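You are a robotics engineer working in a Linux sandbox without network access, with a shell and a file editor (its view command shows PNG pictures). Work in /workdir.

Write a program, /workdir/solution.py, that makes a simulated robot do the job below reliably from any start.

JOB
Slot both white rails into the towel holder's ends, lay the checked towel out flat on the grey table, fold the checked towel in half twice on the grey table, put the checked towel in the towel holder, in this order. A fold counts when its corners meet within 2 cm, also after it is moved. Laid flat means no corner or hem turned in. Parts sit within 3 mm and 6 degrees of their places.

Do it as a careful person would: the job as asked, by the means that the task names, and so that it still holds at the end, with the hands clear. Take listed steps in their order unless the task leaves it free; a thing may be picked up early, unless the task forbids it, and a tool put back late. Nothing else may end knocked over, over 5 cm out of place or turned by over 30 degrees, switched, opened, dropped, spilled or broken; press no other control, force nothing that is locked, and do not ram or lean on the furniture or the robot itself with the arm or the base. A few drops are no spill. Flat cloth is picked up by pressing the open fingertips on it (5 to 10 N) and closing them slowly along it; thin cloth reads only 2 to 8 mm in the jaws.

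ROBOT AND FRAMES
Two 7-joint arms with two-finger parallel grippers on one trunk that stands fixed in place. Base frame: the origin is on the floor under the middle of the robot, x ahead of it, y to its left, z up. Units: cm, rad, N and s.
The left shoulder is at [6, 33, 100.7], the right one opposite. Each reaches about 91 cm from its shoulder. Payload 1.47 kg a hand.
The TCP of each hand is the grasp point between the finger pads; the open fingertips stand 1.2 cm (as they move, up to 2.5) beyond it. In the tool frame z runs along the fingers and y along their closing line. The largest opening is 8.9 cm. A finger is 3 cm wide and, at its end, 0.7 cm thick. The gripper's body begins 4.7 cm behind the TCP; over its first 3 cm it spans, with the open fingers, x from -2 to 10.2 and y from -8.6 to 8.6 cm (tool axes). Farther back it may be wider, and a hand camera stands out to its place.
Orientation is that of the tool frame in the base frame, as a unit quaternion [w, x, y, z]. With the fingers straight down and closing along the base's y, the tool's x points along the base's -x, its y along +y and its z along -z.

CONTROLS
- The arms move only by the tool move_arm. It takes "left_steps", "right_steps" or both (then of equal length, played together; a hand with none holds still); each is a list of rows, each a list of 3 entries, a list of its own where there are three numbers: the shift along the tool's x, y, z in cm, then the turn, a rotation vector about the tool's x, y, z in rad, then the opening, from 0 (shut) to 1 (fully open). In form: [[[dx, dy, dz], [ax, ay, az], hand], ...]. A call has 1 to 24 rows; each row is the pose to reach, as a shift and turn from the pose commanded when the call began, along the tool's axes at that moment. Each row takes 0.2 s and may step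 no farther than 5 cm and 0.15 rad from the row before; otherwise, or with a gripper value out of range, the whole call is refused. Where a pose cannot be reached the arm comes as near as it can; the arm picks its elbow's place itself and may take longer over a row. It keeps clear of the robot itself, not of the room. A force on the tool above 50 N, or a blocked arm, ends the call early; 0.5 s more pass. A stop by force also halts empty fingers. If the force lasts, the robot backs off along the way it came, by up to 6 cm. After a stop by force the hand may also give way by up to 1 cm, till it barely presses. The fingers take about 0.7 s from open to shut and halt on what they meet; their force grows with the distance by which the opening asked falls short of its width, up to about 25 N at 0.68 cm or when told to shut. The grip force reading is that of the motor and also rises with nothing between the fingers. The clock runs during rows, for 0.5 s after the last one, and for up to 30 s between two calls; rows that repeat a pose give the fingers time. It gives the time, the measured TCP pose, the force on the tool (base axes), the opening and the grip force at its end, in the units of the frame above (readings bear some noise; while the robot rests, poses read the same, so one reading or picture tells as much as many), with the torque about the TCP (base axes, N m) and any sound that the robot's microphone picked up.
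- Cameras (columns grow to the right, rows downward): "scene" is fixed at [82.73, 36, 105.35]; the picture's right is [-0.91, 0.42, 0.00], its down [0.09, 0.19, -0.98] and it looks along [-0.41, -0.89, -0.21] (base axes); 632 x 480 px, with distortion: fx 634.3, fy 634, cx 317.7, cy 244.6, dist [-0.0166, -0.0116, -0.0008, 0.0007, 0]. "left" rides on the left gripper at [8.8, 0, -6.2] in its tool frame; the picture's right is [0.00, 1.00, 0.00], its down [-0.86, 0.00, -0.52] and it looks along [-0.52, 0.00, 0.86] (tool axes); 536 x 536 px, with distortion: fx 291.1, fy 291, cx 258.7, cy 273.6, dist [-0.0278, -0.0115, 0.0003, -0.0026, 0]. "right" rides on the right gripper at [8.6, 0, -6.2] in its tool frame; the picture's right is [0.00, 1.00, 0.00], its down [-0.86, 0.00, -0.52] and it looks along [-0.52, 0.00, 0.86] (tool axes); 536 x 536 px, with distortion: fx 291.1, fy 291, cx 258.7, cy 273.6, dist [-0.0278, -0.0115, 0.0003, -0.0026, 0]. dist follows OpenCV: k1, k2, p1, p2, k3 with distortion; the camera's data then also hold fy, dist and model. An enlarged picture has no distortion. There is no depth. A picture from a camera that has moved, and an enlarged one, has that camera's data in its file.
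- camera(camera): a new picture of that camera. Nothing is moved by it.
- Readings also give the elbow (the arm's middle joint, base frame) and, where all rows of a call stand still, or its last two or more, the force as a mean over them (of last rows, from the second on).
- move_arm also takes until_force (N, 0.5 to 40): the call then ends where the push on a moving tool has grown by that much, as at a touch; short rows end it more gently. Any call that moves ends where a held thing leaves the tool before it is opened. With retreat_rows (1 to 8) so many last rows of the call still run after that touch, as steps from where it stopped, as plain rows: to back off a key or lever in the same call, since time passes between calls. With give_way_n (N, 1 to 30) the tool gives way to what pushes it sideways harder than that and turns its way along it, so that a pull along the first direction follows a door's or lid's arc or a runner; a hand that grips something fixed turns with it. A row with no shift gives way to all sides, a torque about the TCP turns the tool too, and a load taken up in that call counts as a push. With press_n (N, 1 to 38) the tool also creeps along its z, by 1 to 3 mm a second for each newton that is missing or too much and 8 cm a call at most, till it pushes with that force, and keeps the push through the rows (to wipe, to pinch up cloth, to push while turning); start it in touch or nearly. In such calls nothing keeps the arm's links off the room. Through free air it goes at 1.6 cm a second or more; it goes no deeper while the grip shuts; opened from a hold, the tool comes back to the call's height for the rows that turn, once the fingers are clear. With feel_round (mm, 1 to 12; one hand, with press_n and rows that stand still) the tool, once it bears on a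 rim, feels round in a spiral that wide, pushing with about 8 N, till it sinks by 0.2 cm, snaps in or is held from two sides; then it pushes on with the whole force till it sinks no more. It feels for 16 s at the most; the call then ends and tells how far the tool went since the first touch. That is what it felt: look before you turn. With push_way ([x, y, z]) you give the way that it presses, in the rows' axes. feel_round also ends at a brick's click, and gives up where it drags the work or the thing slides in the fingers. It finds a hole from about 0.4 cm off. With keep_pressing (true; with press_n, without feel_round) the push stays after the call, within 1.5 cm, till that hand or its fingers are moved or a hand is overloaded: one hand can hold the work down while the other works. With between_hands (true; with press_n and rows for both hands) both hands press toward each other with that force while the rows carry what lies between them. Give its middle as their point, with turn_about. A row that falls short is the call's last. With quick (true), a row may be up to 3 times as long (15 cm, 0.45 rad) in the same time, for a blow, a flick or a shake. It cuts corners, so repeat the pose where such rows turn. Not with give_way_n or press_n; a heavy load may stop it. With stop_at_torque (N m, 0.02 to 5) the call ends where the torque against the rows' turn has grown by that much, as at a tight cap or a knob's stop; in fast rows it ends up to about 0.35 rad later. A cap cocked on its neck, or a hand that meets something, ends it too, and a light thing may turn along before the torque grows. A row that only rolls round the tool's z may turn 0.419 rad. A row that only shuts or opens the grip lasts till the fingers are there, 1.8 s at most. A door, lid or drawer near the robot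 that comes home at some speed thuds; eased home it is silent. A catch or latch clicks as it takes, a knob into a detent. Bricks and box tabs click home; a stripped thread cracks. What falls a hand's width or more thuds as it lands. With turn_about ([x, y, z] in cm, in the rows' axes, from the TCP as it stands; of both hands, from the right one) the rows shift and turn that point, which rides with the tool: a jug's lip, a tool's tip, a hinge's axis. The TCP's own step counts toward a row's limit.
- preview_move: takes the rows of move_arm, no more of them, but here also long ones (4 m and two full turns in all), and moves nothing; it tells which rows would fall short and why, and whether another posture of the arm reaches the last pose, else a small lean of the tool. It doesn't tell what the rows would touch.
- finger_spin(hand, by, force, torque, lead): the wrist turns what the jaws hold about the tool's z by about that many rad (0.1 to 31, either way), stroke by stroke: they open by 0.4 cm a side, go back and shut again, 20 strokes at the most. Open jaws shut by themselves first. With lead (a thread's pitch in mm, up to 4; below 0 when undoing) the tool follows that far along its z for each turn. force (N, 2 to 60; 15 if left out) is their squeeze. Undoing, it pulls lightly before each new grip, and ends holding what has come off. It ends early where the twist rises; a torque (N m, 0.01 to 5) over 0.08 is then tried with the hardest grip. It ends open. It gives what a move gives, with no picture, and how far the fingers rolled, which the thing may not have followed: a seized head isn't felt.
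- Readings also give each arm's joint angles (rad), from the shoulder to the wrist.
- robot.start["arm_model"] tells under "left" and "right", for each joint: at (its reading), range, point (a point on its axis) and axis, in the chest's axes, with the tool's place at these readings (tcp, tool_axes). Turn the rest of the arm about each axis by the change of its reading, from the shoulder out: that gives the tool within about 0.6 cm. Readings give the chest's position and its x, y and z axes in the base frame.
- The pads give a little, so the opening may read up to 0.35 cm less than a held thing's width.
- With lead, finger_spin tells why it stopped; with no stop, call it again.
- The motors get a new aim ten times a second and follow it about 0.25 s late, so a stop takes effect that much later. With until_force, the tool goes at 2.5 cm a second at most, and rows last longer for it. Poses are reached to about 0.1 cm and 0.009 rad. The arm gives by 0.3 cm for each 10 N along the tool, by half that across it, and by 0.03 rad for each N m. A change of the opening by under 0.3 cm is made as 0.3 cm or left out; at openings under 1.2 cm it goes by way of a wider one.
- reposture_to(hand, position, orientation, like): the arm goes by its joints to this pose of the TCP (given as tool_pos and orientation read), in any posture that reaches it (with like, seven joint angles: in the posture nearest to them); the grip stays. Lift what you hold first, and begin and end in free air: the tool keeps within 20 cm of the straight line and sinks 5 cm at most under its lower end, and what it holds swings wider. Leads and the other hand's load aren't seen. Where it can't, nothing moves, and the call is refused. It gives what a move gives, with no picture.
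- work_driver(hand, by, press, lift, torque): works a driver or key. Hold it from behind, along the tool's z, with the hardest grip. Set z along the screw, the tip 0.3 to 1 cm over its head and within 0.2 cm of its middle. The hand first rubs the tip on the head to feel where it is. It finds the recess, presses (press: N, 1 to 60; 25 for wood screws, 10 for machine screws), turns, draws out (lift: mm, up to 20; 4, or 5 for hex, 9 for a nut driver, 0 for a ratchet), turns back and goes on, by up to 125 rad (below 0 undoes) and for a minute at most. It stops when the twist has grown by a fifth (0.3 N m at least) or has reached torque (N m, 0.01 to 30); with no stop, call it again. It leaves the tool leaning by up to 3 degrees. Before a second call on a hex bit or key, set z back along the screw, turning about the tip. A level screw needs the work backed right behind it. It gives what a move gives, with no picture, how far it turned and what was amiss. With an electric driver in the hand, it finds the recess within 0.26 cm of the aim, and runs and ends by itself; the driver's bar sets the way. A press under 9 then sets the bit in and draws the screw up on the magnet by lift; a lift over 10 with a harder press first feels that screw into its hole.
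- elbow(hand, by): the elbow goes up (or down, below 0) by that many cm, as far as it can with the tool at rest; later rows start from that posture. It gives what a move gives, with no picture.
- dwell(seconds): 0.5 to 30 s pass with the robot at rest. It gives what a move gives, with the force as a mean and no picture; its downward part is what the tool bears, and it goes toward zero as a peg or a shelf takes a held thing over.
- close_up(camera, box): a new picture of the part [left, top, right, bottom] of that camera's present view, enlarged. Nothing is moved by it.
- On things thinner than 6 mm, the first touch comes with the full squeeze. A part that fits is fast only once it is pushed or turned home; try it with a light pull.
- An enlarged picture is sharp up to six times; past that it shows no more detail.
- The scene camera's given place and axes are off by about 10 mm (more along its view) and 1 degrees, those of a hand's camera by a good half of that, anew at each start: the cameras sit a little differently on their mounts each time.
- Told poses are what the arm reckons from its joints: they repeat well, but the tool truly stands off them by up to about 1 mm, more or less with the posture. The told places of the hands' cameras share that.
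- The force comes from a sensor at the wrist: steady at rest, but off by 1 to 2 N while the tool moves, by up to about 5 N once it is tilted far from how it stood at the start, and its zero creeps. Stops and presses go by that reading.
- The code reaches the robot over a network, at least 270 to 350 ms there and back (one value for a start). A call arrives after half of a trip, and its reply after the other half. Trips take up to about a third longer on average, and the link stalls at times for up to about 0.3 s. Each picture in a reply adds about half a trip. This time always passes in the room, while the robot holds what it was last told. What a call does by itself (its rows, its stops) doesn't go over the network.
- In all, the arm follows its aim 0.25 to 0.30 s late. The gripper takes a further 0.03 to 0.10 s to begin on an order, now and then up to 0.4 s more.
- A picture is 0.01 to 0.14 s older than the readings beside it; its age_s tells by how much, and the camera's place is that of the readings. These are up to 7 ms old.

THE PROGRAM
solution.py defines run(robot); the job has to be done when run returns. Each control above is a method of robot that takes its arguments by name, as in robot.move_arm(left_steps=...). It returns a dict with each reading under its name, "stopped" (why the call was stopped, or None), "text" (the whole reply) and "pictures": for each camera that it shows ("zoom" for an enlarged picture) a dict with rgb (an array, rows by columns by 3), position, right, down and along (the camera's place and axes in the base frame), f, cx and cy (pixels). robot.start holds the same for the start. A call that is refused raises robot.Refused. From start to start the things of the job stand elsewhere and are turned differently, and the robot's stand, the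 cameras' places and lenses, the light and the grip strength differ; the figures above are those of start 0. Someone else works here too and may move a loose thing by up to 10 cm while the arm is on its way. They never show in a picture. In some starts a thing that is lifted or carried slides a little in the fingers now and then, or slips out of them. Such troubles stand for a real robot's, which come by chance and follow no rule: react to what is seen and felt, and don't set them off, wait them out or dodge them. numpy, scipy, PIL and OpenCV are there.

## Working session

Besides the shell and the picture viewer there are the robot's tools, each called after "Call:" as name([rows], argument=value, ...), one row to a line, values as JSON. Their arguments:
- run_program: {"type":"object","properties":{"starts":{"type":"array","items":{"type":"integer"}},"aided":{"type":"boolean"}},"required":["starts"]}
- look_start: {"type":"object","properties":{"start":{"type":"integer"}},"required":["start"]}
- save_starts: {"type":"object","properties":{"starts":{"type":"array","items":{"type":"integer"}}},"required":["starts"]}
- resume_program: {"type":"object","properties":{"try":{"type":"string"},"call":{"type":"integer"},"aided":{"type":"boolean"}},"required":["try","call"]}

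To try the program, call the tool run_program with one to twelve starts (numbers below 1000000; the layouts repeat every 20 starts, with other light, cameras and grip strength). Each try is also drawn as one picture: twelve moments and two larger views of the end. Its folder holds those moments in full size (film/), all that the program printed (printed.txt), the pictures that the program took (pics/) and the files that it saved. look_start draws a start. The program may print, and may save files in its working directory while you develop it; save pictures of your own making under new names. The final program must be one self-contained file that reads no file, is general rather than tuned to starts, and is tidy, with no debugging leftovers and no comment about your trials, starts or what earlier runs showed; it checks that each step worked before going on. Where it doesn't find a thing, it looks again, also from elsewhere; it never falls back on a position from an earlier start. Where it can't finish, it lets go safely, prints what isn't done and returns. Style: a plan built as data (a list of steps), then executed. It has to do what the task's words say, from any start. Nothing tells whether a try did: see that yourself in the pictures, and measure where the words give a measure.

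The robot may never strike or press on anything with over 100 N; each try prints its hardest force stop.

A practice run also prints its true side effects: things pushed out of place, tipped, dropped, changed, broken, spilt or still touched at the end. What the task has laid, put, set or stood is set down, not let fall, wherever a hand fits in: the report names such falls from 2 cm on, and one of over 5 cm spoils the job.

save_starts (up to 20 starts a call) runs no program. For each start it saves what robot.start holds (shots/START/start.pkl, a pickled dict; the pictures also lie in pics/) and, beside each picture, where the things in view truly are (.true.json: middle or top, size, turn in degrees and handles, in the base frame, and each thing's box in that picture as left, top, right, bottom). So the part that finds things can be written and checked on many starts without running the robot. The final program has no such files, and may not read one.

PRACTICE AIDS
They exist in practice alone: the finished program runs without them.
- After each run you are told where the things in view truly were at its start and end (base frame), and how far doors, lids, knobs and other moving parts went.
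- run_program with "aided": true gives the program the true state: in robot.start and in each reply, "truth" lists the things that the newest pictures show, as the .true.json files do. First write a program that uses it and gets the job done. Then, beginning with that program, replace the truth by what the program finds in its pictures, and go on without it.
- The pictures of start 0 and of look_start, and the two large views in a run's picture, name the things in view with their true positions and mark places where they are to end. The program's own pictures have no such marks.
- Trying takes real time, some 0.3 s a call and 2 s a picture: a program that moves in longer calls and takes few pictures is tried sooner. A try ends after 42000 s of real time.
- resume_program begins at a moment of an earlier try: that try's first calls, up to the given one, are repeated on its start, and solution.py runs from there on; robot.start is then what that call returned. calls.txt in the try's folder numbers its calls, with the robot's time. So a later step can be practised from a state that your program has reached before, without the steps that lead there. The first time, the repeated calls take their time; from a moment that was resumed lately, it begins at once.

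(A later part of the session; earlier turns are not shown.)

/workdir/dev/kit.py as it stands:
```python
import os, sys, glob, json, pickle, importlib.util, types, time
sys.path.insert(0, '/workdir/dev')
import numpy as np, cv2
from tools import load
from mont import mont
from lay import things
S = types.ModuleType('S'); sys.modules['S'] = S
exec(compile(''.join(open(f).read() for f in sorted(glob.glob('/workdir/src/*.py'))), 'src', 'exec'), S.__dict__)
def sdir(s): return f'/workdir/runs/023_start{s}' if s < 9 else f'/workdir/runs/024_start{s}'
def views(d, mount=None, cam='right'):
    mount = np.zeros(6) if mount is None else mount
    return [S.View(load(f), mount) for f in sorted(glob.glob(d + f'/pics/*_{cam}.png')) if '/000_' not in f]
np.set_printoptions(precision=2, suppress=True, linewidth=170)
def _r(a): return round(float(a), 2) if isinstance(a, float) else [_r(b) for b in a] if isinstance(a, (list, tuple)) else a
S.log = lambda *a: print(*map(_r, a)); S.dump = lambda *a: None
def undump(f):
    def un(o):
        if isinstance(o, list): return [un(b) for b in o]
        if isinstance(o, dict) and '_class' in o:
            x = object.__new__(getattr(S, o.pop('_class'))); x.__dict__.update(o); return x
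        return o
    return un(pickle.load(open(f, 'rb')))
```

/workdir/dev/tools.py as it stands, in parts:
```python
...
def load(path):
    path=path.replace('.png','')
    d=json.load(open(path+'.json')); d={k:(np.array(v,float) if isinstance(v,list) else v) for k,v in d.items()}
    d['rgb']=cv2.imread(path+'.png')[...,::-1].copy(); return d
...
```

```bash
cd /workdir && cat src/40_rails.py; cat dev/mock.py
```

```text
# ---------------------------------------------------------------- slotting the rails

ENTRY_TILT = 0.047
ENTRY_SWINGS = (0.0, 0.009, -0.009)
CARRY_CLEARANCE, FINGER_ROOM = 2.0, 4.4
SIGHTING = {"height": 0.8, "short": 0.4, "inward": 3.8}
END_PLAY = (HOLDER_SIZE[1] - 2 * BOARD - RAIL_SIZE[0]) / 2
SEARCH_SPOTS = [(50, -48), (50, -15), (45, -70), (70, -40), (50, 10)]
HANDOVER_SPOT, HANDOVER_ROLL = np.array([44.0, -4.0, 94.0]), -0.62


def rail_held(point, turn=(0, 0, 0)):
    """A rail in the axes of a hand that grips this point of it, turned so from straight onto its top edge."""
    tool = Rotation.from_euler("zyx", turn).as_matrix() @ np.diag([1.0, -1.0, -1.0])
    return replace(rail_at((0, 0), 0), centre=-np.asarray(point, float) @ tool, axes=tool.T, play=IN_JAWS)


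BY_FACES = rail_held([3, 0, 1.1])
BY_EDGES = rail_held([3, -1.65, 0], (0, 0, PI / 2))
BY_FAR_END = rail_held([-8, 0, 1.3], (PI, -0.5, 0))


def hand_for(held, rail, back=0.0, gap=None):
    """The hand's pose that has the rail as held, or so far back from that."""
    axes = rail.axes @ held.axes.T
    return replace(Aim.of(rail.centre - axes @ (held.centre + [0, 0, back]), axes), gap=gap)


class HolderWork:
    """Keeps track of the holder and slots its rails, with the right hand."""

    def __init__(self, arms, eye):
        self.arms, self.eye = arms, eye
        self.holder = self.overview = self.held = None
        self.loose, self.filled = [], []

    def search(self):
        for spot in SEARCH_SPOTS:
            self.holder = spot_holder(self.eye.look(spot, 55), spot)
            if self.holder:
                return
        raise Trouble("the towel holder is not in sight")

    def view_from_above(self):
        """A picture with the holder in its middle; the holder's rough pose is taken from it."""
        for _ in range(4):
            if self.holder is None:
                self.search()
            before = self.holder
            view = self.eye.look(before.centre, 38, closing_yaw("right", before.centre, heading(before.angle)))
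            self.holder = spot_holder(view, before.centre)
            if self.holder:
                self.holder = holder_at(self.holder.centre, nearest_turn(self.holder.angle, before.angle))
                if np.linalg.norm(self.holder.centre - before.centre) < 5:
                    return view
        raise Trouble("the towel holder could not be brought into view")

    def calibrate(self):
        """Finds how the camera really sits on its mount, from pictures of the holder taken all round."""
        views = [self.view_from_above()]
        bodies = [self.holder] + spot_rails(views[0], self.holder)
        centre = self.holder.centre[:2]
        for turn, distance, aside in ((-PI / 2, 30, 0), (-0.3, 42, 11), (0.3, 42, -11), (PI / 2, 24, 0)):
            yaw = easy_yaw("right", centre) + turn
            views.append(self.eye.look(centre + aside * left_of(heading(yaw)), distance, yaw))
        bodies, mount, shares = fit_bodies(views, bodies, np.zeros(6), True, (20, 12, 6, 3, 2, 2))
        log("calibrated", mount, shares, bodies[0].centre, math.degrees(bodies[0].angle))
        if shares[0] < 0.55 or max(abs(mount) / MOUNT_SPREAD) > 4:
            raise Trouble("the pictures of the towel holder do not agree")
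        self.eye.mount, self.holder = mount, bodies[0]

    def inspect(self):
        """Looks where the holder is, whether the rails pushed home are still there, and where loose ones are."""
        self.overview = self.view_from_above()
        self.holder, share = locate_holder(self.overview, self.holder)
        if share < 0.4:
            raise Trouble("the towel holder's outline could not be made out")
        self.filled = [end for end in self.filled if is_seated(self.overview, self.holder, end)]
        self.loose = spot_rails(self.overview, self.holder, self.filled)
        log("inspect", share, self.holder.centre, self.filled, [self.holder.to_local(b.centre) for b in self.loose])

    def choose_way(self):
        """Which slot the first loose rail goes to, the wall that the camera is to be over, and the yaw to grip with.

        The turn on the way is to pass by the other rail, and the wrist is to stay well within its range.
        """
        rail, ways = self.loose[0], []
        for end, half_turns, side in itertools.product({1, -1} - set(self.filled), (0, 1), (1, -1)):
            spot = self.holder.to_world([end * (SLOT_OFFSET - SIGHTING["inward"]), 0, 0])
            yaw = nearest_turn(rail.angle + half_turns * PI, easy_yaw("right", rail.centre), 2 * PI)
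            turn = nearest_turn(self.holder.angle + side * PI / 2 - yaw, 0, 2 * PI)
            swept = at_height([spot[:2] + along * heading(yaw + share * turn)
                               for along in range(-10, 11) for share in np.linspace(0, 1, 10)], TABLE_Z)
            crosses = any((abs(other.to_local(swept)[:, :2]) < RAIL_SIZE[:2] / 2 + 0.3).all(1).any()
                          for other in self.loose[1:])
            strain = max(abs(yaw - easy_yaw("right", rail.centre)), abs(yaw + turn - easy_yaw("right", spot)))
            ways.append((strain + 10 * (strain > 2.45) + 2 * crosses + 0.2 * abs(turn), end, side, yaw))
        return min(ways)[1:]

    def examine_rail(self, yaw):
        """The first loose rail's full pose, from pictures of both its sides; its x points against the yaw."""
        rough = rail_at(self.loose[0].centre, yaw + PI)
        views = [self.overview] + [self.eye.look(rough.centre[:2] + aside * left_of(heading(yaw)), 30, yaw)
                                   for aside in (13, -13)]
        slotted = [replace(rail_in_slot(self.holder, end), play=FIXED) for end in self.filled]
        dump("examine", (views, rough, self.loose[1:] + slotted + [self.holder]))
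        rail, share = locate_rail(views, rough, self.loose[1:] + slotted + [self.holder])
        if share < 0.5:
            raise Trouble("the rail could not be made out")
        return rail

    def grip(self, hand, held, rail, width):
        """Comes onto the rail from 4.5 cm away and shuts the jaws on it."""
        arms = self.arms
        arms.go({hand: hand_for(held, rail, 4.5, width + 2.6)})
        if not arms.go({hand: hand_for(held, rail)}, until_force=6):
            raise Trouble("the fingers met something on their way to the rail")
        arms.go({hand: arms.shifted(hand, 0, gap=0)})
        if abs(arms.width(hand) - width) > 0.35:
            raise Trouble("the rail is not in the jaws")
        arms.holding = {hand}

    def draw_from_wall(self, rail, inward):
        """Presses the shut fingertips on a rail, and slides it so far toward the holder's middle."""
        arms, yaw = self.arms, closing_yaw("right", rail.centre, inward)
        top = rail.to_world(BOX_CORNERS * RAIL_SIZE)[:, 2].max()
        arms.go({"right": fingertips_at("right", at_height(rail.centre, RIM_Z + 3), yaw, 0.0)}, rest=1)
        arms.go({"right": fingertips_at("right", at_height(rail.centre, top - 0.3), yaw, 0.0)}, until_force=3)
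        pos, axes = arms.pos("right"), arms.axes("right")
        arms.play([{"right": (pos + share * inward, axes, 0.0)} for share in [0, 0, 0, *np.linspace(0, 1, 12)]], press_n=5)
        arms.go({"right": arms.shifted("right", np.array([0, 0, 5]))})

    def pick_rail(self, yaw):
        """Takes up the first loose rail by its faces, with one end under the camera."""
        rail = self.examine_rail(yaw)
        upright = rail.axes[2, 2] > 0.7
        self.held, width = (BY_FACES, RAIL_SIZE[1]) if upright else (BY_EDGES, RAIL_SIZE[2])
        _, aside, height = self.holder.to_local(hand_for(self.held, rail).pos)
        if width / 2 + FINGER_ROOM > HOLDER_SIZE[1] / 2 - abs(aside) > 0 and height < HOLDER_SIZE[2]:
            self.draw_from_wall(rail, (math.copysign(3.6, aside) - aside) * self.holder.axes[:, 1])
            raise Trouble("the rail lay too near the holder's wall")
        self.arms.go({"right": hand_for(self.held, rail, 10, FULL_GAP)}, rest=1)
        bodies = [replace(rail, play=ON_TABLE if upright else FALLEN)] + self.loose[1:] + [self.holder]
        bodies, _, shares = fit_bodies([self.eye.snap()], bodies, self.eye.mount)
        log("near", shares, rail.to_local(bodies[0].centre), self.holder.to_local(bodies[-1].centre))
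        if shares[0] < 0.4 or np.linalg.norm(bodies[0].centre - rail.centre) > 1.2:
            raise Trouble("the rail is no longer where it was")
        self.grip("right", self.held, rail, width)
        self.lift_clear()
        if not upright:
            self.turn_upright()

    def turn_upright(self):
        """Passes a rail that is held by its edges to the left hand, and takes it back by its faces."""
        arms = self.arms
        level = replace(BY_FACES, centre=HANDOVER_SPOT, axes=level_axes(-PI / 2))
        rolled = level.moved([0, 0, 0, HANDOVER_ROLL, 0, 0])
        arms.go({"right": replace(arms.here("right"), pos=at_height(arms.pos("right"), HANDOVER_SPOT[2]))},
                {"right": hand_for(BY_EDGES, rolled), "left": hand_for(BY_FAR_END, rolled, 14)}, step=3)
        self.grip("left", BY_FAR_END, rolled, RAIL_SIZE[1])
        arms.go({"right": hand_for(BY_EDGES, rolled, gap=7)}, {"right": hand_for(BY_EDGES, rolled, 9)})
        arms.go({"right": hand_for(BY_FACES, level, 12), "left": hand_for(BY_FAR_END, level)})
        self.grip("right", BY_FACES, level, RAIL_SIZE[1])
        self.held = BY_FACES
        arms.go({"left": hand_for(BY_FAR_END, level, gap=4)}, {"left": hand_for(BY_FAR_END, level, 9)},
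                {"left": PARKED["left"]})

    def rail_in_hand(self):
        axes = self.arms.axes("right")
        return replace(self.held, centre=self.arms.pos("right") + axes @ self.held.centre, axes=axes @ self.held.axes)

    def lift_clear(self):
        """Lifts the rail straight up till it is clear of the holder's rim."""
        lowest = self.rail_in_hand().to_world(BOX_CORNERS * RAIL_SIZE)[:, 2].min()
        rise = np.array([0, 0, max(0.0, RIM_Z + CARRY_CLEARANCE - lowest)])
        self.arms.go({"right": self.arms.shifted("right", rise)}, step=1.2)

    def over_slot(self, slot, height, short=0.0, tilt=0.0, inward=0.0, swing=0.0):
        """The move that has the rail's end under the camera so high above the rim and so far short of home.

        slot names the holder's end and the wall that the camera is over. tilt raises the rail's other end and
        swing moves it aside.
        """
        end, side = slot
        axes = self.holder.axes @ level_axes(swing - side * PI / 2) @ Rotation.from_euler("y", tilt).as_matrix()
        corner = self.holder.to_world([end * (SLOT_OFFSET - inward), side * (short - RAIL_SIZE[0] / 2),
                                       HOLDER_SIZE[2] + height])
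        rail = replace(self.held, centre=corner - axes @ (RAIL_SIZE * [0.5, 0, -0.5]), axes=axes)
        return {"right": hand_for(self.held, rail)}

    def carry(self, slot):
        """Brings the rail along the holder, and then turns it across, beside its slot."""
        spot = self.holder.to_world([slot[0] * (SLOT_OFFSET - SIGHTING["inward"]), 0, 0])
        lengthwise = self.holder.axes[:, 0] * self.holder.axes[:, 0].dot(spot - self.rail_in_hand().centre)
        self.arms.go({"right": self.arms.shifted("right", lengthwise)},
                     self.over_slot(slot, **dict(SIGHTING, height=CARRY_CLEARANCE)), step=2)

    def measure(self):
        """Sees in one picture how the rail sits in the jaws and where the holder is; gives how far the rail slid."""
        if self.arms.width("right") < RAIL_SIZE[1] / 2:
            raise Slipped("the rail has left the jaws")
        expected, holder = self.rail_in_hand(), replace(self.holder, play=CLOSE_BY)
        (rail, holder), _, shares = fit_bodies([self.eye.snap()], [expected, holder], self.eye.mount,
                                               reaches=(40, 20, 10, 5, 2, 2))
        log("held", shares, expected.to_local(rail.centre), np.degrees(Rotation.from_matrix(expected.axes.T @ rail.axes).as_rotvec()), self.holder.to_local(holder.centre))
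        if min(shares) < 0.4:
            raise Trouble("the rail and its slot could not be made out")
        axes, ends = self.arms.axes("right"), RAIL_SIZE * [[0.5, 0, 0], [-0.5, 0, 0]]
        self.holder = holder
        self.held = replace(rail, centre=(rail.centre - self.arms.pos("right")) @ axes, axes=axes.T @ rail.axes)
        if self.held.to_local([[1.5, 0, 2.5], [-1.5, 0, 2.5]])[:, 2].min() < -RAIL_SIZE[2] / 2 - 0.1:
            raise Trouble("the rail sits too deep in the jaws")
        return np.linalg.norm(rail.to_world(ends) - expected.to_world(ends), axis=1).max()

    def sight(self, slot):
        """Holds the rail just over the rim beside its slot till it is seen to sit still in the jaws."""
        for _ in range(4):
            self.arms.go(self.over_slot(slot, **SIGHTING), step=1.5, rest=2)
            if self.measure() < 0.7:
                return
            self.lift_clear()
        raise Trouble("the rail keeps sliding in the jaws")

    def push_home(self, slot, swing):
        """Dips one end of the rail into its slot, sets it against the wall, levels it and lowers it.

        Tells whether it went all the way down.
        """
        arms = self.arms

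        def pose(*arguments):
            return self.over_slot(slot, *arguments, swing=swing)

        arms.go(pose(0.45, 0.3, ENTRY_TILT), step=1, rest=1)
        arms.go(pose(0.45, 0.3, ENTRY_TILT), rest=1)
        levelled = pose(-1.1, -END_PLAY / 2)
        arms.go(pose(-0.65, 0.3, ENTRY_TILT), pose(-0.65, -END_PLAY / 2, ENTRY_TILT), levelled,
                step=0.15, until_force=5)
        log("in", swing, arms.pos("right") - levelled["right"].pos, arms.force("right"), arms.readings["right_torque"])
        if arms.pos("right")[2] < levelled["right"].pos[2] + 0.5:
            arms.go(pose(-1.5), pose(FLOOR_Z - RIM_Z - 0.8), step=0.3, until_force=7)
        log("home", arms.pos("right") - pose(FLOOR_Z - RIM_Z)["right"].pos, arms.force("right"))
        return arms.pos("right")[2] < pose(FLOOR_Z - RIM_Z)["right"].pos[2] + 0.45

    def stand_back(self):
        """Stands the held rail lengthwise in the holder, away from the other loose one."""
        aside = sum(-math.copysign(4.0, self.holder.to_local(other.centre)[1]) for other in self.loose[1:])
        angle = nearest_turn(self.holder.angle, easy_yaw("right", self.holder.centre) + PI)
        spot = self.holder.to_world([0, aside, 0])
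        self.lift_clear()
        self.arms.go({"right": hand_for(self.held, rail_at(spot, angle, RIM_Z + CARRY_CLEARANCE))}, step=2)
        self.arms.go({"right": hand_for(self.held, rail_at(spot, angle, FLOOR_Z - 1))}, step=0.4, until_force=6)

    def insert(self, slot):
        """Tries the rail in its slot, each time measured afresh and swung a little differently."""
        self.carry(slot)
        for swing in ENTRY_SWINGS:
            self.sight(slot)
            if self.push_home(slot, swing):
                return
            self.lift_clear()
        raise Trouble("the rail does not go into its slot")

    def slot_rail(self):
        """Slots a loose rail; if it will not go in, it is stood back in the holder."""
        arms = self.arms
        if not self.loose:
            raise Trouble("no loose rail is in sight")
        end, side, yaw = self.choose_way()
        try:
            self.pick_rail(yaw)
            self.insert((end, side))
            self.filled.append(end)
        except Trouble as trouble:
            if arms.holding == {"right"} and not isinstance(trouble, Slipped):
                self.stand_back()
            raise
        finally:
            arms.holding.clear()
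            arms.go({"right": arms.shifted("right", 0, gap=arms.width("right") + 2.6)},
                    {"right": arms.shifted("right", np.array([0, 0, 10]))})

    def fill(self, count):
        """Slots another rail, unless so many are in already."""
        if len(self.filled) < count:
            self.slot_rail()
            self.inspect()
        self.require(count)

    def require(self, count):
        if len(self.filled) < count:
            raise Trouble("a rail is not seen in its slot")

    def confirm(self):
        """Looks afresh where the holder is and that both rails are in."""
        self.inspect()
        self.require(2)


"""Kinematics-only dry run of the towel steps: python3 mock.py RUN..."""
from kit import *
from scipy.spatial.transform import Rotation as R
from dataclasses import replace
import math
S.truth=lambda *a:None; S.keep=lambda *a:None
V='-v' in sys.argv
if not V: S.log=lambda *a:None
class Robot:
    class Refused(Exception): pass
    def __init__(s):
        s.p={'left':np.array([28.,38,108]),'right':np.array([21.,-66,108])}; s.a={h:S.orientation(math.pi) for h in s.p}; s.w={h:8.89 for h in s.p}; s.t=0; s.span=50; s.notes=[]
        s.start=s.reply()
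    def reply(s,stopped=None):
        r=dict(t=s.t,stopped=stopped,text='')
        for h in s.p:
            x,y,z,w=R.from_matrix(s.a[h]).as_quat(); aim=S.Aim.of(s.p[h],s.a[h])
            roll=S.nearest_turn(aim.yaw-S.easy_yaw(h,s.p[h]),0,2*math.pi)*(1 if h=='left' else -1)
            r.update({h+'_tool_pos':s.p[h].tolist(),h+'_orientation':[w,x,y,z],h+'_gripper_width':max(s.w[h],.5),h+'_wrist_force':[0,0,0],h+'_joint angles':[0]*6+[roll]})
        return r
    def move_arm(s,quick=False,**k):
        p0={h:s.p[h].copy() for h in s.p}; a0=dict(s.a); n=max(len(k.get(h+'_steps',[])) for h in s.p); assert n<=24
        for i in range(n):
            for h in s.p:
                if h+'_steps' not in k: continue
                d,r,g=k[h+'_steps'][i]; p=p0[h]+a0[h]@d; a=a0[h]@R.from_rotvec(r).as_matrix(); m=3 if quick else 1
                assert np.linalg.norm(p-s.p[h])<=5*m and R.from_matrix(a.T@s.a[h]).magnitude()<=.15*m,('row',i,h,p-s.p[h],R.from_matrix(a.T@s.a[h]).magnitude())
                s.p[h],s.a[h],s.w[h]=p,a,g*8.89
                if S.stretch(h,p,a)>64.9: s.notes.append(f'{h} stretched {p.round()}')
                tw=abs(S.nearest_turn(S.Aim.of(p,a).yaw-S.easy_yaw(h,p),0,2*math.pi))
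                if tw>2.5: s.notes.append(f'{h} twist {tw:.1f}')
            s.t+=.2
            if 'until_force' in k and 'left_steps' in k and np.linalg.norm(s.p['left']-s.p['right'])>s.span: return s.reply('force')
        s.t+=.9
        return s.reply()
    def dwell(s,seconds): s.t+=seconds; return s.reply()
    def preview_move(s,**k): return {'every row is in reach':1}
    def reposture_to(s,**k): return s.reply()
class Fake:
    def __init__(s,spot,l,w): s.spot=spot; s.c=S.rectangle(spot.centre,spot.angle,l,w); s.centre=spot.centre; s.l=l
    def quadrangle(s): return s.c,0
    def hem_toward(s,way): return s.spot.moved(s.l/2)
    def gap_to(s,p): return 0
def un(o):
    if isinstance(o,list): return [un(b) for b in o]
    if isinstance(o,dict) and '_class' in o:
        x=object.__new__(getattr(S,o['_class'])); x.__dict__.update({k:un(v) for k,v in o.items() if k!='_class'}); return x
    return o
def corner(p,a): return S.Corner(p,np.array([S.heading(a-math.pi/4),S.heading(a+math.pi/4)]),.3)
for run in [a for a in sys.argv[1:] if a[0]!='-']:
    st=pickle.load(open(sorted(glob.glob(f'/workdir/runs/{run}/state_*'))[-1],'rb'))
    if st[2]['table'] is None: continue
    rb=Robot(); arms=S.Arms(rb); eye=S.Eye(arms); work=S.HolderWork(arms,eye); sp=S.Spreader(arms,eye); fo=S.Folder(arms,sp,work)
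    work.holder=sp.holder=un(st[1]['holder']); sp.table=un(st[2]['table']); sp.lane=lane=next(sp.table.spots(*S.LANE))
    print(run,'lane',lane.centre,round(math.degrees(lane.angle)),'edge',sp.table.edge)
    def do(name,f):
        t=rb.t; f()
        if rb.notes or V: print('  ',name,round(rb.t-t),sorted(set(rb.notes))[:3]); rb.notes.clear()
    do('corner',lambda:sp.pinch_corner('left',lambda:[corner(lane.at(5,8),-2.5)],''))
    sp.glance=lambda p,h:types.SimpleNamespace(tip_toward=lambda w:corner(p-[0,3],1.2),corners=lambda:[corner(p+[-2,5],3.1)])
    do('diagonal',sp.take_diagonal)
    old=sp.lay_flaps
    def lf(s): old(s); rb.span=26
    sp.lay_flaps=lf
    do('hem',sp.take_hem); do('back',sp.lay_back)
    do('drag',lambda:sp.drag(lane.moved(15),-8))
    do('relay',lambda:sp.relay(Fake(lane.moved(sp.farthest(12.5,73)-29),46.5,33.2))); do('smooth',lambda:sp.drag(S.Spot(sp.where,lane.angle).moved(22),max(4,-lane.locate(sp.where)[0]))); print('   lies at',np.round(lane.locate(sp.where),1),end='')
    sp.cloth=Fake(S.Spot(sp.where,lane.angle),46.5,33.2); arms.go(S.PARKED)
    do('pinch1',fo.pinch_single); do('fold1',lambda:fo.fold(S.FIRST_FOLD)); print('  L1',fo.landing.centre,round(math.degrees(fo.landing.angle)),end='')
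    sp.cloth=Fake(S.Spot(fo.landing.centre,fo.landing.angle+math.pi/2),33.2,23.2); arms.go(S.PARKED)
    do('pinch2',fo.pinch_double); do('fold2',lambda:fo.fold(S.SECOND_FOLD)); print('  L2',fo.landing.centre,round(math.degrees(fo.landing.angle)))
    sp.cloth=Fake(S.Spot(fo.landing.centre,fo.landing.angle+math.pi/2),23.2,16.6); arms.go(S.PARKED)
    do('scoop',fo.take_packet); do('stow',fo.stow); arms.holding={'left'}; do('put',sp.put_down); do('park',lambda:S.park(arms))
```

```bash
cd /workdir; for r in runs/059_*; do echo $r; grep -A6 "STEP see that the first" $r/log.txt | grep -E "TRUTH|folded" | cut -c1-230; done
```

```text
runs/059_start200
folded [33.78 23.69 33.52 23.64] 1.42 [34.31, 24.06] [ 68.83 -22.89  52.99   6.94  32.16  -4.35  47.92 -33.93]
   TRUTH [[8.2, -14.9, 0.4], [-7.7, 14.9, 0.2], [-8.1, 14.7, 0.1], [7.7, -14.6, 0.2]] [60.62 -8.18] 0.52 76.0 pairs [ 0.6  0.5 33.8 33.3 33.8 33.3]
runs/059_start201
runs/059_start202
folded [33.5  23.52 33.44 23.48] 0.41 [33.88, 23.98] [ 68.86  -6.81  39.79   9.84  28.06 -10.55  57.1  -27.13]
   TRUTH [[14.6, -8.3, 0.3], [-14.2, 8.5, 0.2], [-14.6, 8.2, 0.1], [14.3, -8.3, 0.1]] [54.15  1.62] 0.52 75.0 pairs [ 0.4  0.6 33.3 33.3 33.5 33. ]
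runs/059_start203
runs/059_start204
runs/059_start206
folded [33.71 23.42 33.26 23.72] 0.45 [34.19, 23.91] [ 77.04 -13.46  63.04  17.21  41.67   7.62  55.22 -22.75]
   TRUTH [[6.9, -15.5, 1.2], [-6.3, 14.9, 0.6], [-7.0, 15.4, 0.1], [6.4, -14.8, 0.7]] [69.8  1.6] 0.51 75.2 pairs [ 1.   1.  33.1 33.  33.9 32.3]
runs/059_start207
runs/059_start208
runs/059_start209
runs/059_start211
folded [33.54 23.36 33.44 23.73] 0.33 [34.11, 23.97] [ 70.62 -19.81  50.78   7.24  31.89  -6.51  51.37 -33.69]
   TRUTH [[10.0, -13.8, 1.0], [-9.6, 13.6, 0.4], [-9.9, 13.7, 0.3], [9.5, -13.5, 0.3]] [60.8 -6.3] 0.52 75.2 pairs [ 0.9  0.3 33.7 33.4 34.  33.2]
runs/059_start213
runs/059_start214
folded [33.82 23.34 33.22 23.71] 0.56 [34.05, 23.95] [ 64.99  -0.76  46.55  27.58  27.19  14.54  44.99 -13.5 ]
   TRUTH [[9.2, -14.3, 0.9], [-8.7, 13.8, 0.5], [-9.3, 14.3, 0.5], [8.7, -13.7, 0.2]] [55.58 13.12] 0.52 75.6 pairs [ 1.   0.8 33.3 33.3 34.1 32.5]
```

```bash
cd /workdir
for r in 207 213; do echo == $r; grep -v -E "moved|guess|spotted|held|^in |^home|  end" runs/059_start$r/log.txt | cut -c1-190 | sed -n '/find room/,$p' | head -60; done
```

```text
== 207
STEP find room on the table 140.8
spot [ 58.   -11.14] 0.0 42.03 [0.5, 3.0] [81. 75.]
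STEP take the towel by a corner 150.0
cloth [ 62.63 -10.17] 290.08 [0.7, 1.1, 1.7, 2.1]
grip left 1.72 [71.27 -4.32] 1.91 2.47
pinch [['left', array([71.56, -4.58, 74.37]), 0.45, 6.7, array([ 0.07, -0.19])]]
STEP take the opposite corner 173.8
   TRUTH [[-7.1, -21.0, 0.8], [-6.1, -4.2, 1.3], [6.2, 12.6, 26.8], [6.8, 12.7, 0.1]] [53.45 -1.58] 0.25 103.5 pairs [36.5 32.9 16.8 26.7 44.5 21.3]
tail [ 46.49 -22.59] 0.41 34.7
grip right 1.03 [ 46.31 -18.05] 3.56 3.89
pinch [['right', array([ 46.36, -17.95,  74.15]), 0.39, 7.2, array([0.01, 0.  ])]]
STEP take it by a hem 212.7
taut 52.0 [-0.6 -1.3  0. ] [-0.1  1.9  0. ]
   TRUTH [[-12.8, -17.9, -4.3], [9.2, -9.1, 0.1], [-6.9, 22.6, 9.9], [10.4, 4.4, 0.2]] [44.75 -7.7 ] 0.39 86.6 pairs [32.4 36.9 24.1 26.9 43.3 13.5]
flaps [[array([3. , 7.8]), 0.32], [array([ 1.9, -5.7]), 0.36], [array([-19.7, -11.2]), 2.56]]
grip right 0.93 [51.16 -1.35] 3.83 3.14
pinch [['right', array([51.26, -1.18, 74.1 ]), 0.33, 7.3, array([0.01, 0.  ])]]
taut 25.25 [-0.8 -2.3 -0.5] [0.3 2.3 0.2]
STEP lay it down by that hem 264.7
STEP lay the towel flat 288.6
cloth [ 46.47 -13.74] 1064.28 [0.4, 1.1, 2.0, 2.0]
   TRUTH [[12.1, -17.2, 2.4], [11.5, 14.6, 0.1], [-12.0, 14.0, 0.3], [-11.6, -11.5, 0.2]] [ 50.6  -11.65] 0.67 77.4 pairs [24.5 23.5 32.  25.5 39.6 34.9]
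flat? [30.22 33.47 34.14 32.23] 1.15 [0.31, 0.13, 1.15, 0.2] [ 62.02   2.99  31.8    2.9   29.15 -30.46  63.27 -29.22]
hem? [62.07  2.96] 0.38 0.12 26.55 33.3
relay [ 62.67 -13.63] 0.04 {'left': 1.7, 'right': 1.7} -9.51
TROUBLE Trouble('stopped in row 8 (right hand): the force on the tool passed its limit at 56 N (the readings are from after the stop); the commanded pose is now the measured one')
STEP take the towel by a corner 312.9
cloth [ 46.82 -13.63] 1046.88 [0.5, 1.1, 1.5, 1.6]
grip left 1.18 [60.4  -0.18] 3.12 3.91
pinch [['left', array([60.58, -0.25, 74.16]), 0.27, 7.1, array([ 0.01, -0.  ])]]
STEP take the opposite corner 338.4
   TRUTH [[8.5, 12.6, 0.1], [5.2, 11.8, 26.2], [-2.2, -1.1, 0.4], [-11.4, -23.4, 0.1]] [56.72 -1.53] 0.33 103.5 pairs [41.1 29.8 26.3 24.1 17.4 46.9]
tail [ 45.23 -25.01] 0.41 37.43
grip right 0.87 [ 43.6  -20.77] 3.89 4.64
pinch [['right', array([ 43.81, -20.72,  74.21]), 0.24, 6.3, array([0.  , 0.01])]]
STEP take it by a hem 375.2
taut 51.93 [-1.1 -1.3 -0.5] [0.1 2.  0. ]
   TRUTH [[9.3, 8.1, 0.4], [-6.3, 20.6, 9.3], [3.8, -15.0, 0.4], [-6.9, -13.8, 0.3]] [46.17 -6.33] 0.45 86.5 pairs [27.2 38.1 21.9 10.8 23.7 35.6]
flaps [[array([ -2., -10.]), 0.26], [array([ 3.6, 13.5]), 0.5], [array([-25.6, -11.9]), 1.64]]
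grip right 1.31 [51.87 -0.2 ] 2.56 1.62
pinch [['right', array([52.02, -0.  , 74.13]), 0.27, 6.7, array([-0.  ,  0.01])]]
taut 26.42 [-0.9 -2.2 -0.5] [-0.2  2.7  0.1]
STEP lay it down by that hem 429.9
STEP lay the towel flat 455.2
cloth [ 46.74 -10.06] 1036.39 [0.2, 0.3, 1.1, 1.2]
   TRUTH [[-11.6, -15.2, 0.4], [-12.5, 14.8, 0.3], [11.9, 16.5, 0.4], [12.2, -16.2, 0.1]] [ 50.25 -10.02] 0.66 77.4 pairs [23.9 24.4 30.  32.7 39.5 39.6]
flat? [32.67 31.3  33.08 31.31] 1.16 [0.4, 0.35, 1.16, 0.11] [ 62.63 -26.03  62.21   6.64  30.92   6.19  31.33 -26.89]
hem? [62.02  6.68] 0.24 0.09 26.4 32.94
relay [62.45 -9.92] 0.02 {'left': 1.7, 'right': 1.7} -11.33
pinch [['left', array([58.14,  4.74, 74.19]), 0.33, 6.4, array([ 0.01, -0.01])], ['right', array([ 58.78, -24.93,  74.2 ]), 0.27, 8.1, array([0.01, 0.  ])]]
cloth [ 50.78 -15.32] 1111.91 [0.4, 0.6, 1.2, 2.6]
   TRUTH [[-17.4, -17.8, -7.1], [-17.1, 15.2, -9.8], [21.1, 15.4, 0.2], [13.3, -13.0, 0.1]] [ 49.47 -16.15] 0.71 77.8 pairs [31.9 39.5 33.1 29.5 51.4 42.6]
flat? [37.91 32.7  37.49 26.3 ] 1.25 [0.47, 0.66, 0.15, 0.56] [ 70.36  -0.42  32.45  -0.67  33.06 -33.37  69.96 -26.71]
hem? [70.34 -0.62] 0.37 0.51 28.2 28.51
hem? [ 69.6  -26.92] 1.22 0.24 27.0 26.54
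TROUBLE Trouble("the towel's far hem does not lie open")
== 213
STEP find room on the table 121.3
spot [ 44.   -25.31] -4.0 57.83 [-0.5, 1.5] [77. 59.]
STEP take the towel by a corner 129.7
cloth [ 47.5  -25.28] 289.08 [0.8, 1.6, 1.9, 2.1]
grip left 1.84 [ 56.46 -19.45] 1.92 2.48
pinch [['left', array([ 56.61, -19.51,  74.21]), 0.33, 7.1, array([ 0.03, -0.06])]]
STEP take the opposite corner 152.8
   TRUTH [[-11.0, -22.2, 0.1], [1.2, -0.2, 0.2], [5.4, 11.0, 26.9], [4.4, 11.2, 0.3]] [ 42.25 -14.25] 0.27 103.6 pairs [36.7 29.2 25.2 26.6 45.7 11.8]
tail [ 31.09 -36.42] 0.48 35.44
grip right 1.23 [ 30.23 -31.93] 3.71 3.89
pinch [['right', array([ 30.43, -31.9 ,  74.14]), 0.18, 6.6, array([ 0.01, -0.  ])]]
STEP take it by a hem 196.6
taut 51.93 [-0.1 -0.3  0.3] [ 0.4  1.3 -0.1]
   TRUTH [[-11.2, -17.2, 1.4], [2.3, -12.0, 0.1], [-5.2, 22.0, 9.9], [14.0, 7.1, 0.2]] [ 37.28 -20.22] 0.46 86.5 pairs [35.  36.2 14.5 26.2 40.6 22.4]
flaps [[array([ 6.5, 12.6]), 0.34], [array([-2.9, -8.3]), 1.58], [array([-19.9, -18.4]), 2.37]]
grip right 0.86 [ 47.67 -15.4 ] 2.52 1.66
pinch [['right', array([ 47.8, -15.4,  74.3]), 0.18, 6.7, array([0., 0.])]]
taut 29.85 [-0.1 -2.4  0.1] [0.7 3.  0.3]
STEP lay it down by that hem 240.5
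STEP lay the towel flat 262.6
cloth [ 40.3  -26.54] 907.26 [1.2, 1.4, 2.0, 2.1]
   TRUTH [[6.4, -17.4, 1.8], [8.7, 13.5, 0.1], [-8.3, 18.0, 0.5], [-6.8, -14.2, 0.4]] [ 44.9  -26.35] 0.56 77.6 pairs [13.7 17.6 31.1 32.2 38.4 31.7]
flat? [33.15 26.52 34.51 26.92] 1.26 [0.59, 0.46, 0.51, 1.26] [ 28.66  -7.55  25.54 -40.55  51.46 -46.15  55.24 -11.85]
hem? [ 51.93 -45.98] 1.18 0.14 27.0 34.73
hem? [ 55.01 -12.62] 1.37 0.13 27.0 33.54
relay [ 53.32 -29.14] -0.11 {'left': 1.7, 'right': 1.7} -5.58
TROUBLE Trouble('stopped in row 8 (right hand): the force on the tool passed its limit at 60 N (the readings are from after the stop); the commanded pose is now the measured one')
STEP take the towel by a corner 288.2
cloth [ 40.24 -26.57] 909.62 [1.3, 1.3, 1.4, 1.9]
grip left 3.18 [ 51.84 -12.92] 1.14 2.18
pinch [['left', array([ 52.09, -13.13,  74.13]), 0.0, 6.7, array([ 0.01, -0.01])]]
cloth [ 41.01 -25.96] 894.29 [1.2, 1.4, 1.7, 2.0]
grip left 4.18 [33.34 -9.16] 1.47 0.79
pinch [['left', array([33.59, -9.3 , 74.37]), 0.0, 5.8, array([ 0.01, -0.  ])]]
cloth [ 40.28 -25.54] 899.31 [0.8, 1.6, 2.0, 2.0]
grip left 2.94 [ 48.6  -40.49] 1.52 3.91
pinch [['left', array([ 48.98, -41.78,  75.2 ]), 0.18, 8.2, array([-0.03, -0.84])]]
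STEP take the opposite corner 370.9
   TRUTH [[5.5, 9.4, 25.0], [7.0, 11.6, 1.7], [-13.7, -19.7, 0.3], [1.1, -1.2, 0.1]] [ 42.58 -15.55] 0.33 103.5 pairs [27.4 37.5 23.5 23.6 42.7 14.2]
tail [ 28.83 -35.03] 0.26 35.41
grip right 0.75 [ 30.34 -30.77] 3.18 3.9
pinch [['right', array([ 30.49, -30.72,  74.12]), 0.18, 8.2, array([0., 0.])]]
STEP take it by a hem 407.3
taut 51.84 [ 0.2 -2.6 -0.1] [0.3 2.9 0. ]
   TRUTH [[-3.7, 21.6, 7.9], [3.7, 8.0, 1.1], [-8.0, -18.8, 1.6], [7.9, -10.9, 0.2]] [ 36.07 -22.75] 0.35 86.4 pairs [35.4 29.3 16.9 17.9 41.2 19.4]
flaps [[array([ 0.7, -8.3]), 0.33], [array([-4.4, 10.8]), 1.15]]
grip right 2.55 [ 37.06 -16.51] 2.59 1.85
pinch [['right', array([ 37.21, -16.47,  74.15]), 0.0, 4.7, array([0.01, 0.  ])]]
   TRUTH [[-4.5, 20.5, 7.9], [4.1, 8.1, 1.0], [-7.9, -18.4, 1.6], [8.1, -10.4, 0.2]] [ 36.75 -21.55] 0.35 86.4 pairs [34.2 29.1 16.6 17.9 39.6 18.9]
flaps [[array([ 1.3, -6.5]), 0.3], [array([-3.2, 12.1]), 1.33]]
grip right 6.93 [ 37.99 -11.39] 0.74 1.32
pinch [['right', array([ 38.03, -11.26,  74.1 ]), 0.22, 8.3, array([-0.,  0.])]]
taut 22.88 [ 0.3 -3.9  0.5] [0.  4.3 0.1]
STEP lay it down by that hem 467.4
STEP lay the towel flat 489.7
cloth [ 33.17 -28.13] 438.39 [0.3, 1.9, 2.5, 2.7]
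   TRUTH [[-3.4, 13.2, 0.1], [-2.2, -9.4, 0.9], [7.9, -5.8, 0.4], [-2.2, 1.9, 0.6]] [ 39.35 -28.83] 0.28 80.4 pairs [11.4 10.7 22.6 12.7 22.1 11.3]
flat? [20.45 15.79 24.81 22.75] 2.8 [1.77, 1.85, 1.53, 2.07] [ 48.34 -31.81  35.26 -16.09  19.83 -19.47  28.4  -42.76]
hem? [ 47.21 -34.58] 0.34 0.47 11.85 23.78
TROUBLE Trouble("the towel's far hem does not lie open")
```

```bash
cd /workdir && python3 - <<'E'
import json,glob
for n in range(20):
    things={}
    for f in glob.glob(f'shots/{n}/pics/*.true.json'):
        for t in json.load(open(f))['things']:
            things.setdefault(t['name'],t)
    print(n,[(k,[round(x) for x in t.get('centre',t.get('top',[0]))],[round(x) for x in t.get('size',[])],round(t.get('yaw',0))) for k,t in things.items() if 'rail' not in k])
E
ls runs | wc -l; for k in $(seq 0 19); do for r in $(ls -d runs/05[3679]_* | tac); do n=${r##*start}; if [ $((n%20)) == $k ] && grep -q "^spot" $r/log.txt; then echo -n "$(basename $r) "; break; fi; done; done
```

```text
0 [('towel holder', [51, -52, 76], [23, 34, 5], -93), ('checked towel', [56, -15, 76], [], 0), ('grey table', [68, -28, 74], [139, 78], 90), ('laundry tub', [60, 22, 78], [20, 32, 8], -87)]
1 [('towel holder', [42, -55, 76], [23, 34, 5], 78), ('checked towel', [46, -20, 76], [], 0), ('grey table', [58, -33, 74], [139, 78], 90), ('laundry tub', [48, 17, 78], [20, 32, 8], -79)]
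2 [('towel holder', [44, -50, 76], [23, 34, 5], 161), ('checked towel', [51, -15, 76], [], 0), ('grey table', [64, -28, 74], [139, 78], 90), ('laundry tub', [73, 19, 78], [20, 32, 8], -100)]
3 [('towel holder', [50, -48, 76], [23, 34, 5], 12), ('checked towel', [46, -10, 76], [], 0), ('grey table', [58, -23, 74], [139, 78], 90), ('laundry tub', [49, 25, 78], [20, 32, 8], -104)]
4 [('towel holder', [43, -47, 76], [23, 34, 5], 74), ('checked towel', [46, -5, 76], [], 0), ('grey table', [58, -18, 74], [139, 78], 90), ('teal t-shirt', [61, -77, 78], [], 0)]
5 [('towel holder', [48, -42, 76], [23, 34, 5], 83), ('checked towel', [56, -10, 76], [], 0), ('grey table', [68, -23, 74], [139, 78], 90)]
6 [('towel holder', [48, -46, 76], [23, 34, 5], 161), ('checked towel', [46, -10, 76], [], 0), ('grey table', [58, -23, 74], [139, 78], 90)]
7 [('towel holder', [59, -48, 76], [23, 34, 5], -143), ('checked towel', [61, -10, 76], [], 0), ('grey table', [74, -23, 74], [139, 78], 90)]
8 [('towel holder', [55, -30, 76], [23, 34, 5], -128), ('checked towel', [61, 0, 76], [], 0), ('grey table', [74, -13, 74], [139, 78], 90)]
9 [('towel holder', [42, -49, 76], [23, 34, 5], -24), ('checked towel', [46, -10, 76], [], 0), ('grey table', [58, -23, 74], [139, 78], 90), ('laundry tub', [59, 26, 78], [20, 32, 8], -87)]
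10 [('towel holder', [57, -55, 76], [23, 34, 5], -102), ('checked towel', [51, -20, 76], [], 0), ('grey table', [64, -33, 74], [139, 78], 90)]
11 [('towel holder', [55, -58, 76], [23, 34, 5], 88), ('checked towel', [56, -20, 76], [], 0), ('grey table', [68, -33, 74], [139, 78], 90)]
12 [('towel holder', [48, -33, 76], [23, 34, 5], 101), ('checked towel', [56, 0, 76], [], 0), ('grey table', [68, -13, 74], [139, 78], 90)]
13 [('towel holder', [47, -60, 76], [23, 34, 5], 171), ('checked towel', [46, -25, 76], [], 0), ('grey table', [58, -38, 74], [139, 78], 90), ('laundry tub', [54, 9, 78], [20, 32, 8], -79)]
14 [('towel holder', [49, -39, 76], [23, 34, 5], -19), ('checked towel', [51, -5, 76], [], 0), ('grey table', [64, -18, 74], [139, 78], 90)]
15 [('towel holder', [56, -52, 76], [23, 34, 5], -74), ('checked towel', [51, -10, 76], [], 0), ('grey table', [64, -23, 74], [139, 78], 90), ('laundry tub', [68, 28, 78], [20, 32, 8], -117)]
16 [('towel holder', [45, -53, 76], [23, 34, 5], 93), ('checked towel', [46, -15, 76], [], 0), ('grey table', [58, -28, 74], [139, 78], 90)]
17 [('towel holder', [52, -41, 76], [23, 34, 5], 90), ('checked towel', [46, -5, 76], [], 0), ('grey table', [58, -18, 74], [139, 78], 90), ('laundry tub', [52, 29, 78], [20, 32, 8], -66)]
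18 [('towel holder', [51, -50, 76], [23, 34, 5], 121), ('checked towel', [51, -10, 76], [], 0), ('grey table', [64, -23, 74], [139, 78], 90)]
19 [('towel holder', [47, -40, 76], [23, 34, 5], -130), ('checked towel', [51, -5, 76], [], 0), ('grey table', [64, -18, 74], [139, 78], 90), ('teal t-shirt', [66, -77, 78], [], 0), ('laundry tub', [66, -78, 78], [20, 32, 8], -90)]
193
059_start200 059_start201 059_start202 059_start203 056_start164 057_start185 059_start206 059_start207 059_start208 059_start209 057_start190 059_start211 057_start192 059_start213 059_start214 057_start195 056_start177 053_start158 057_start199 
```

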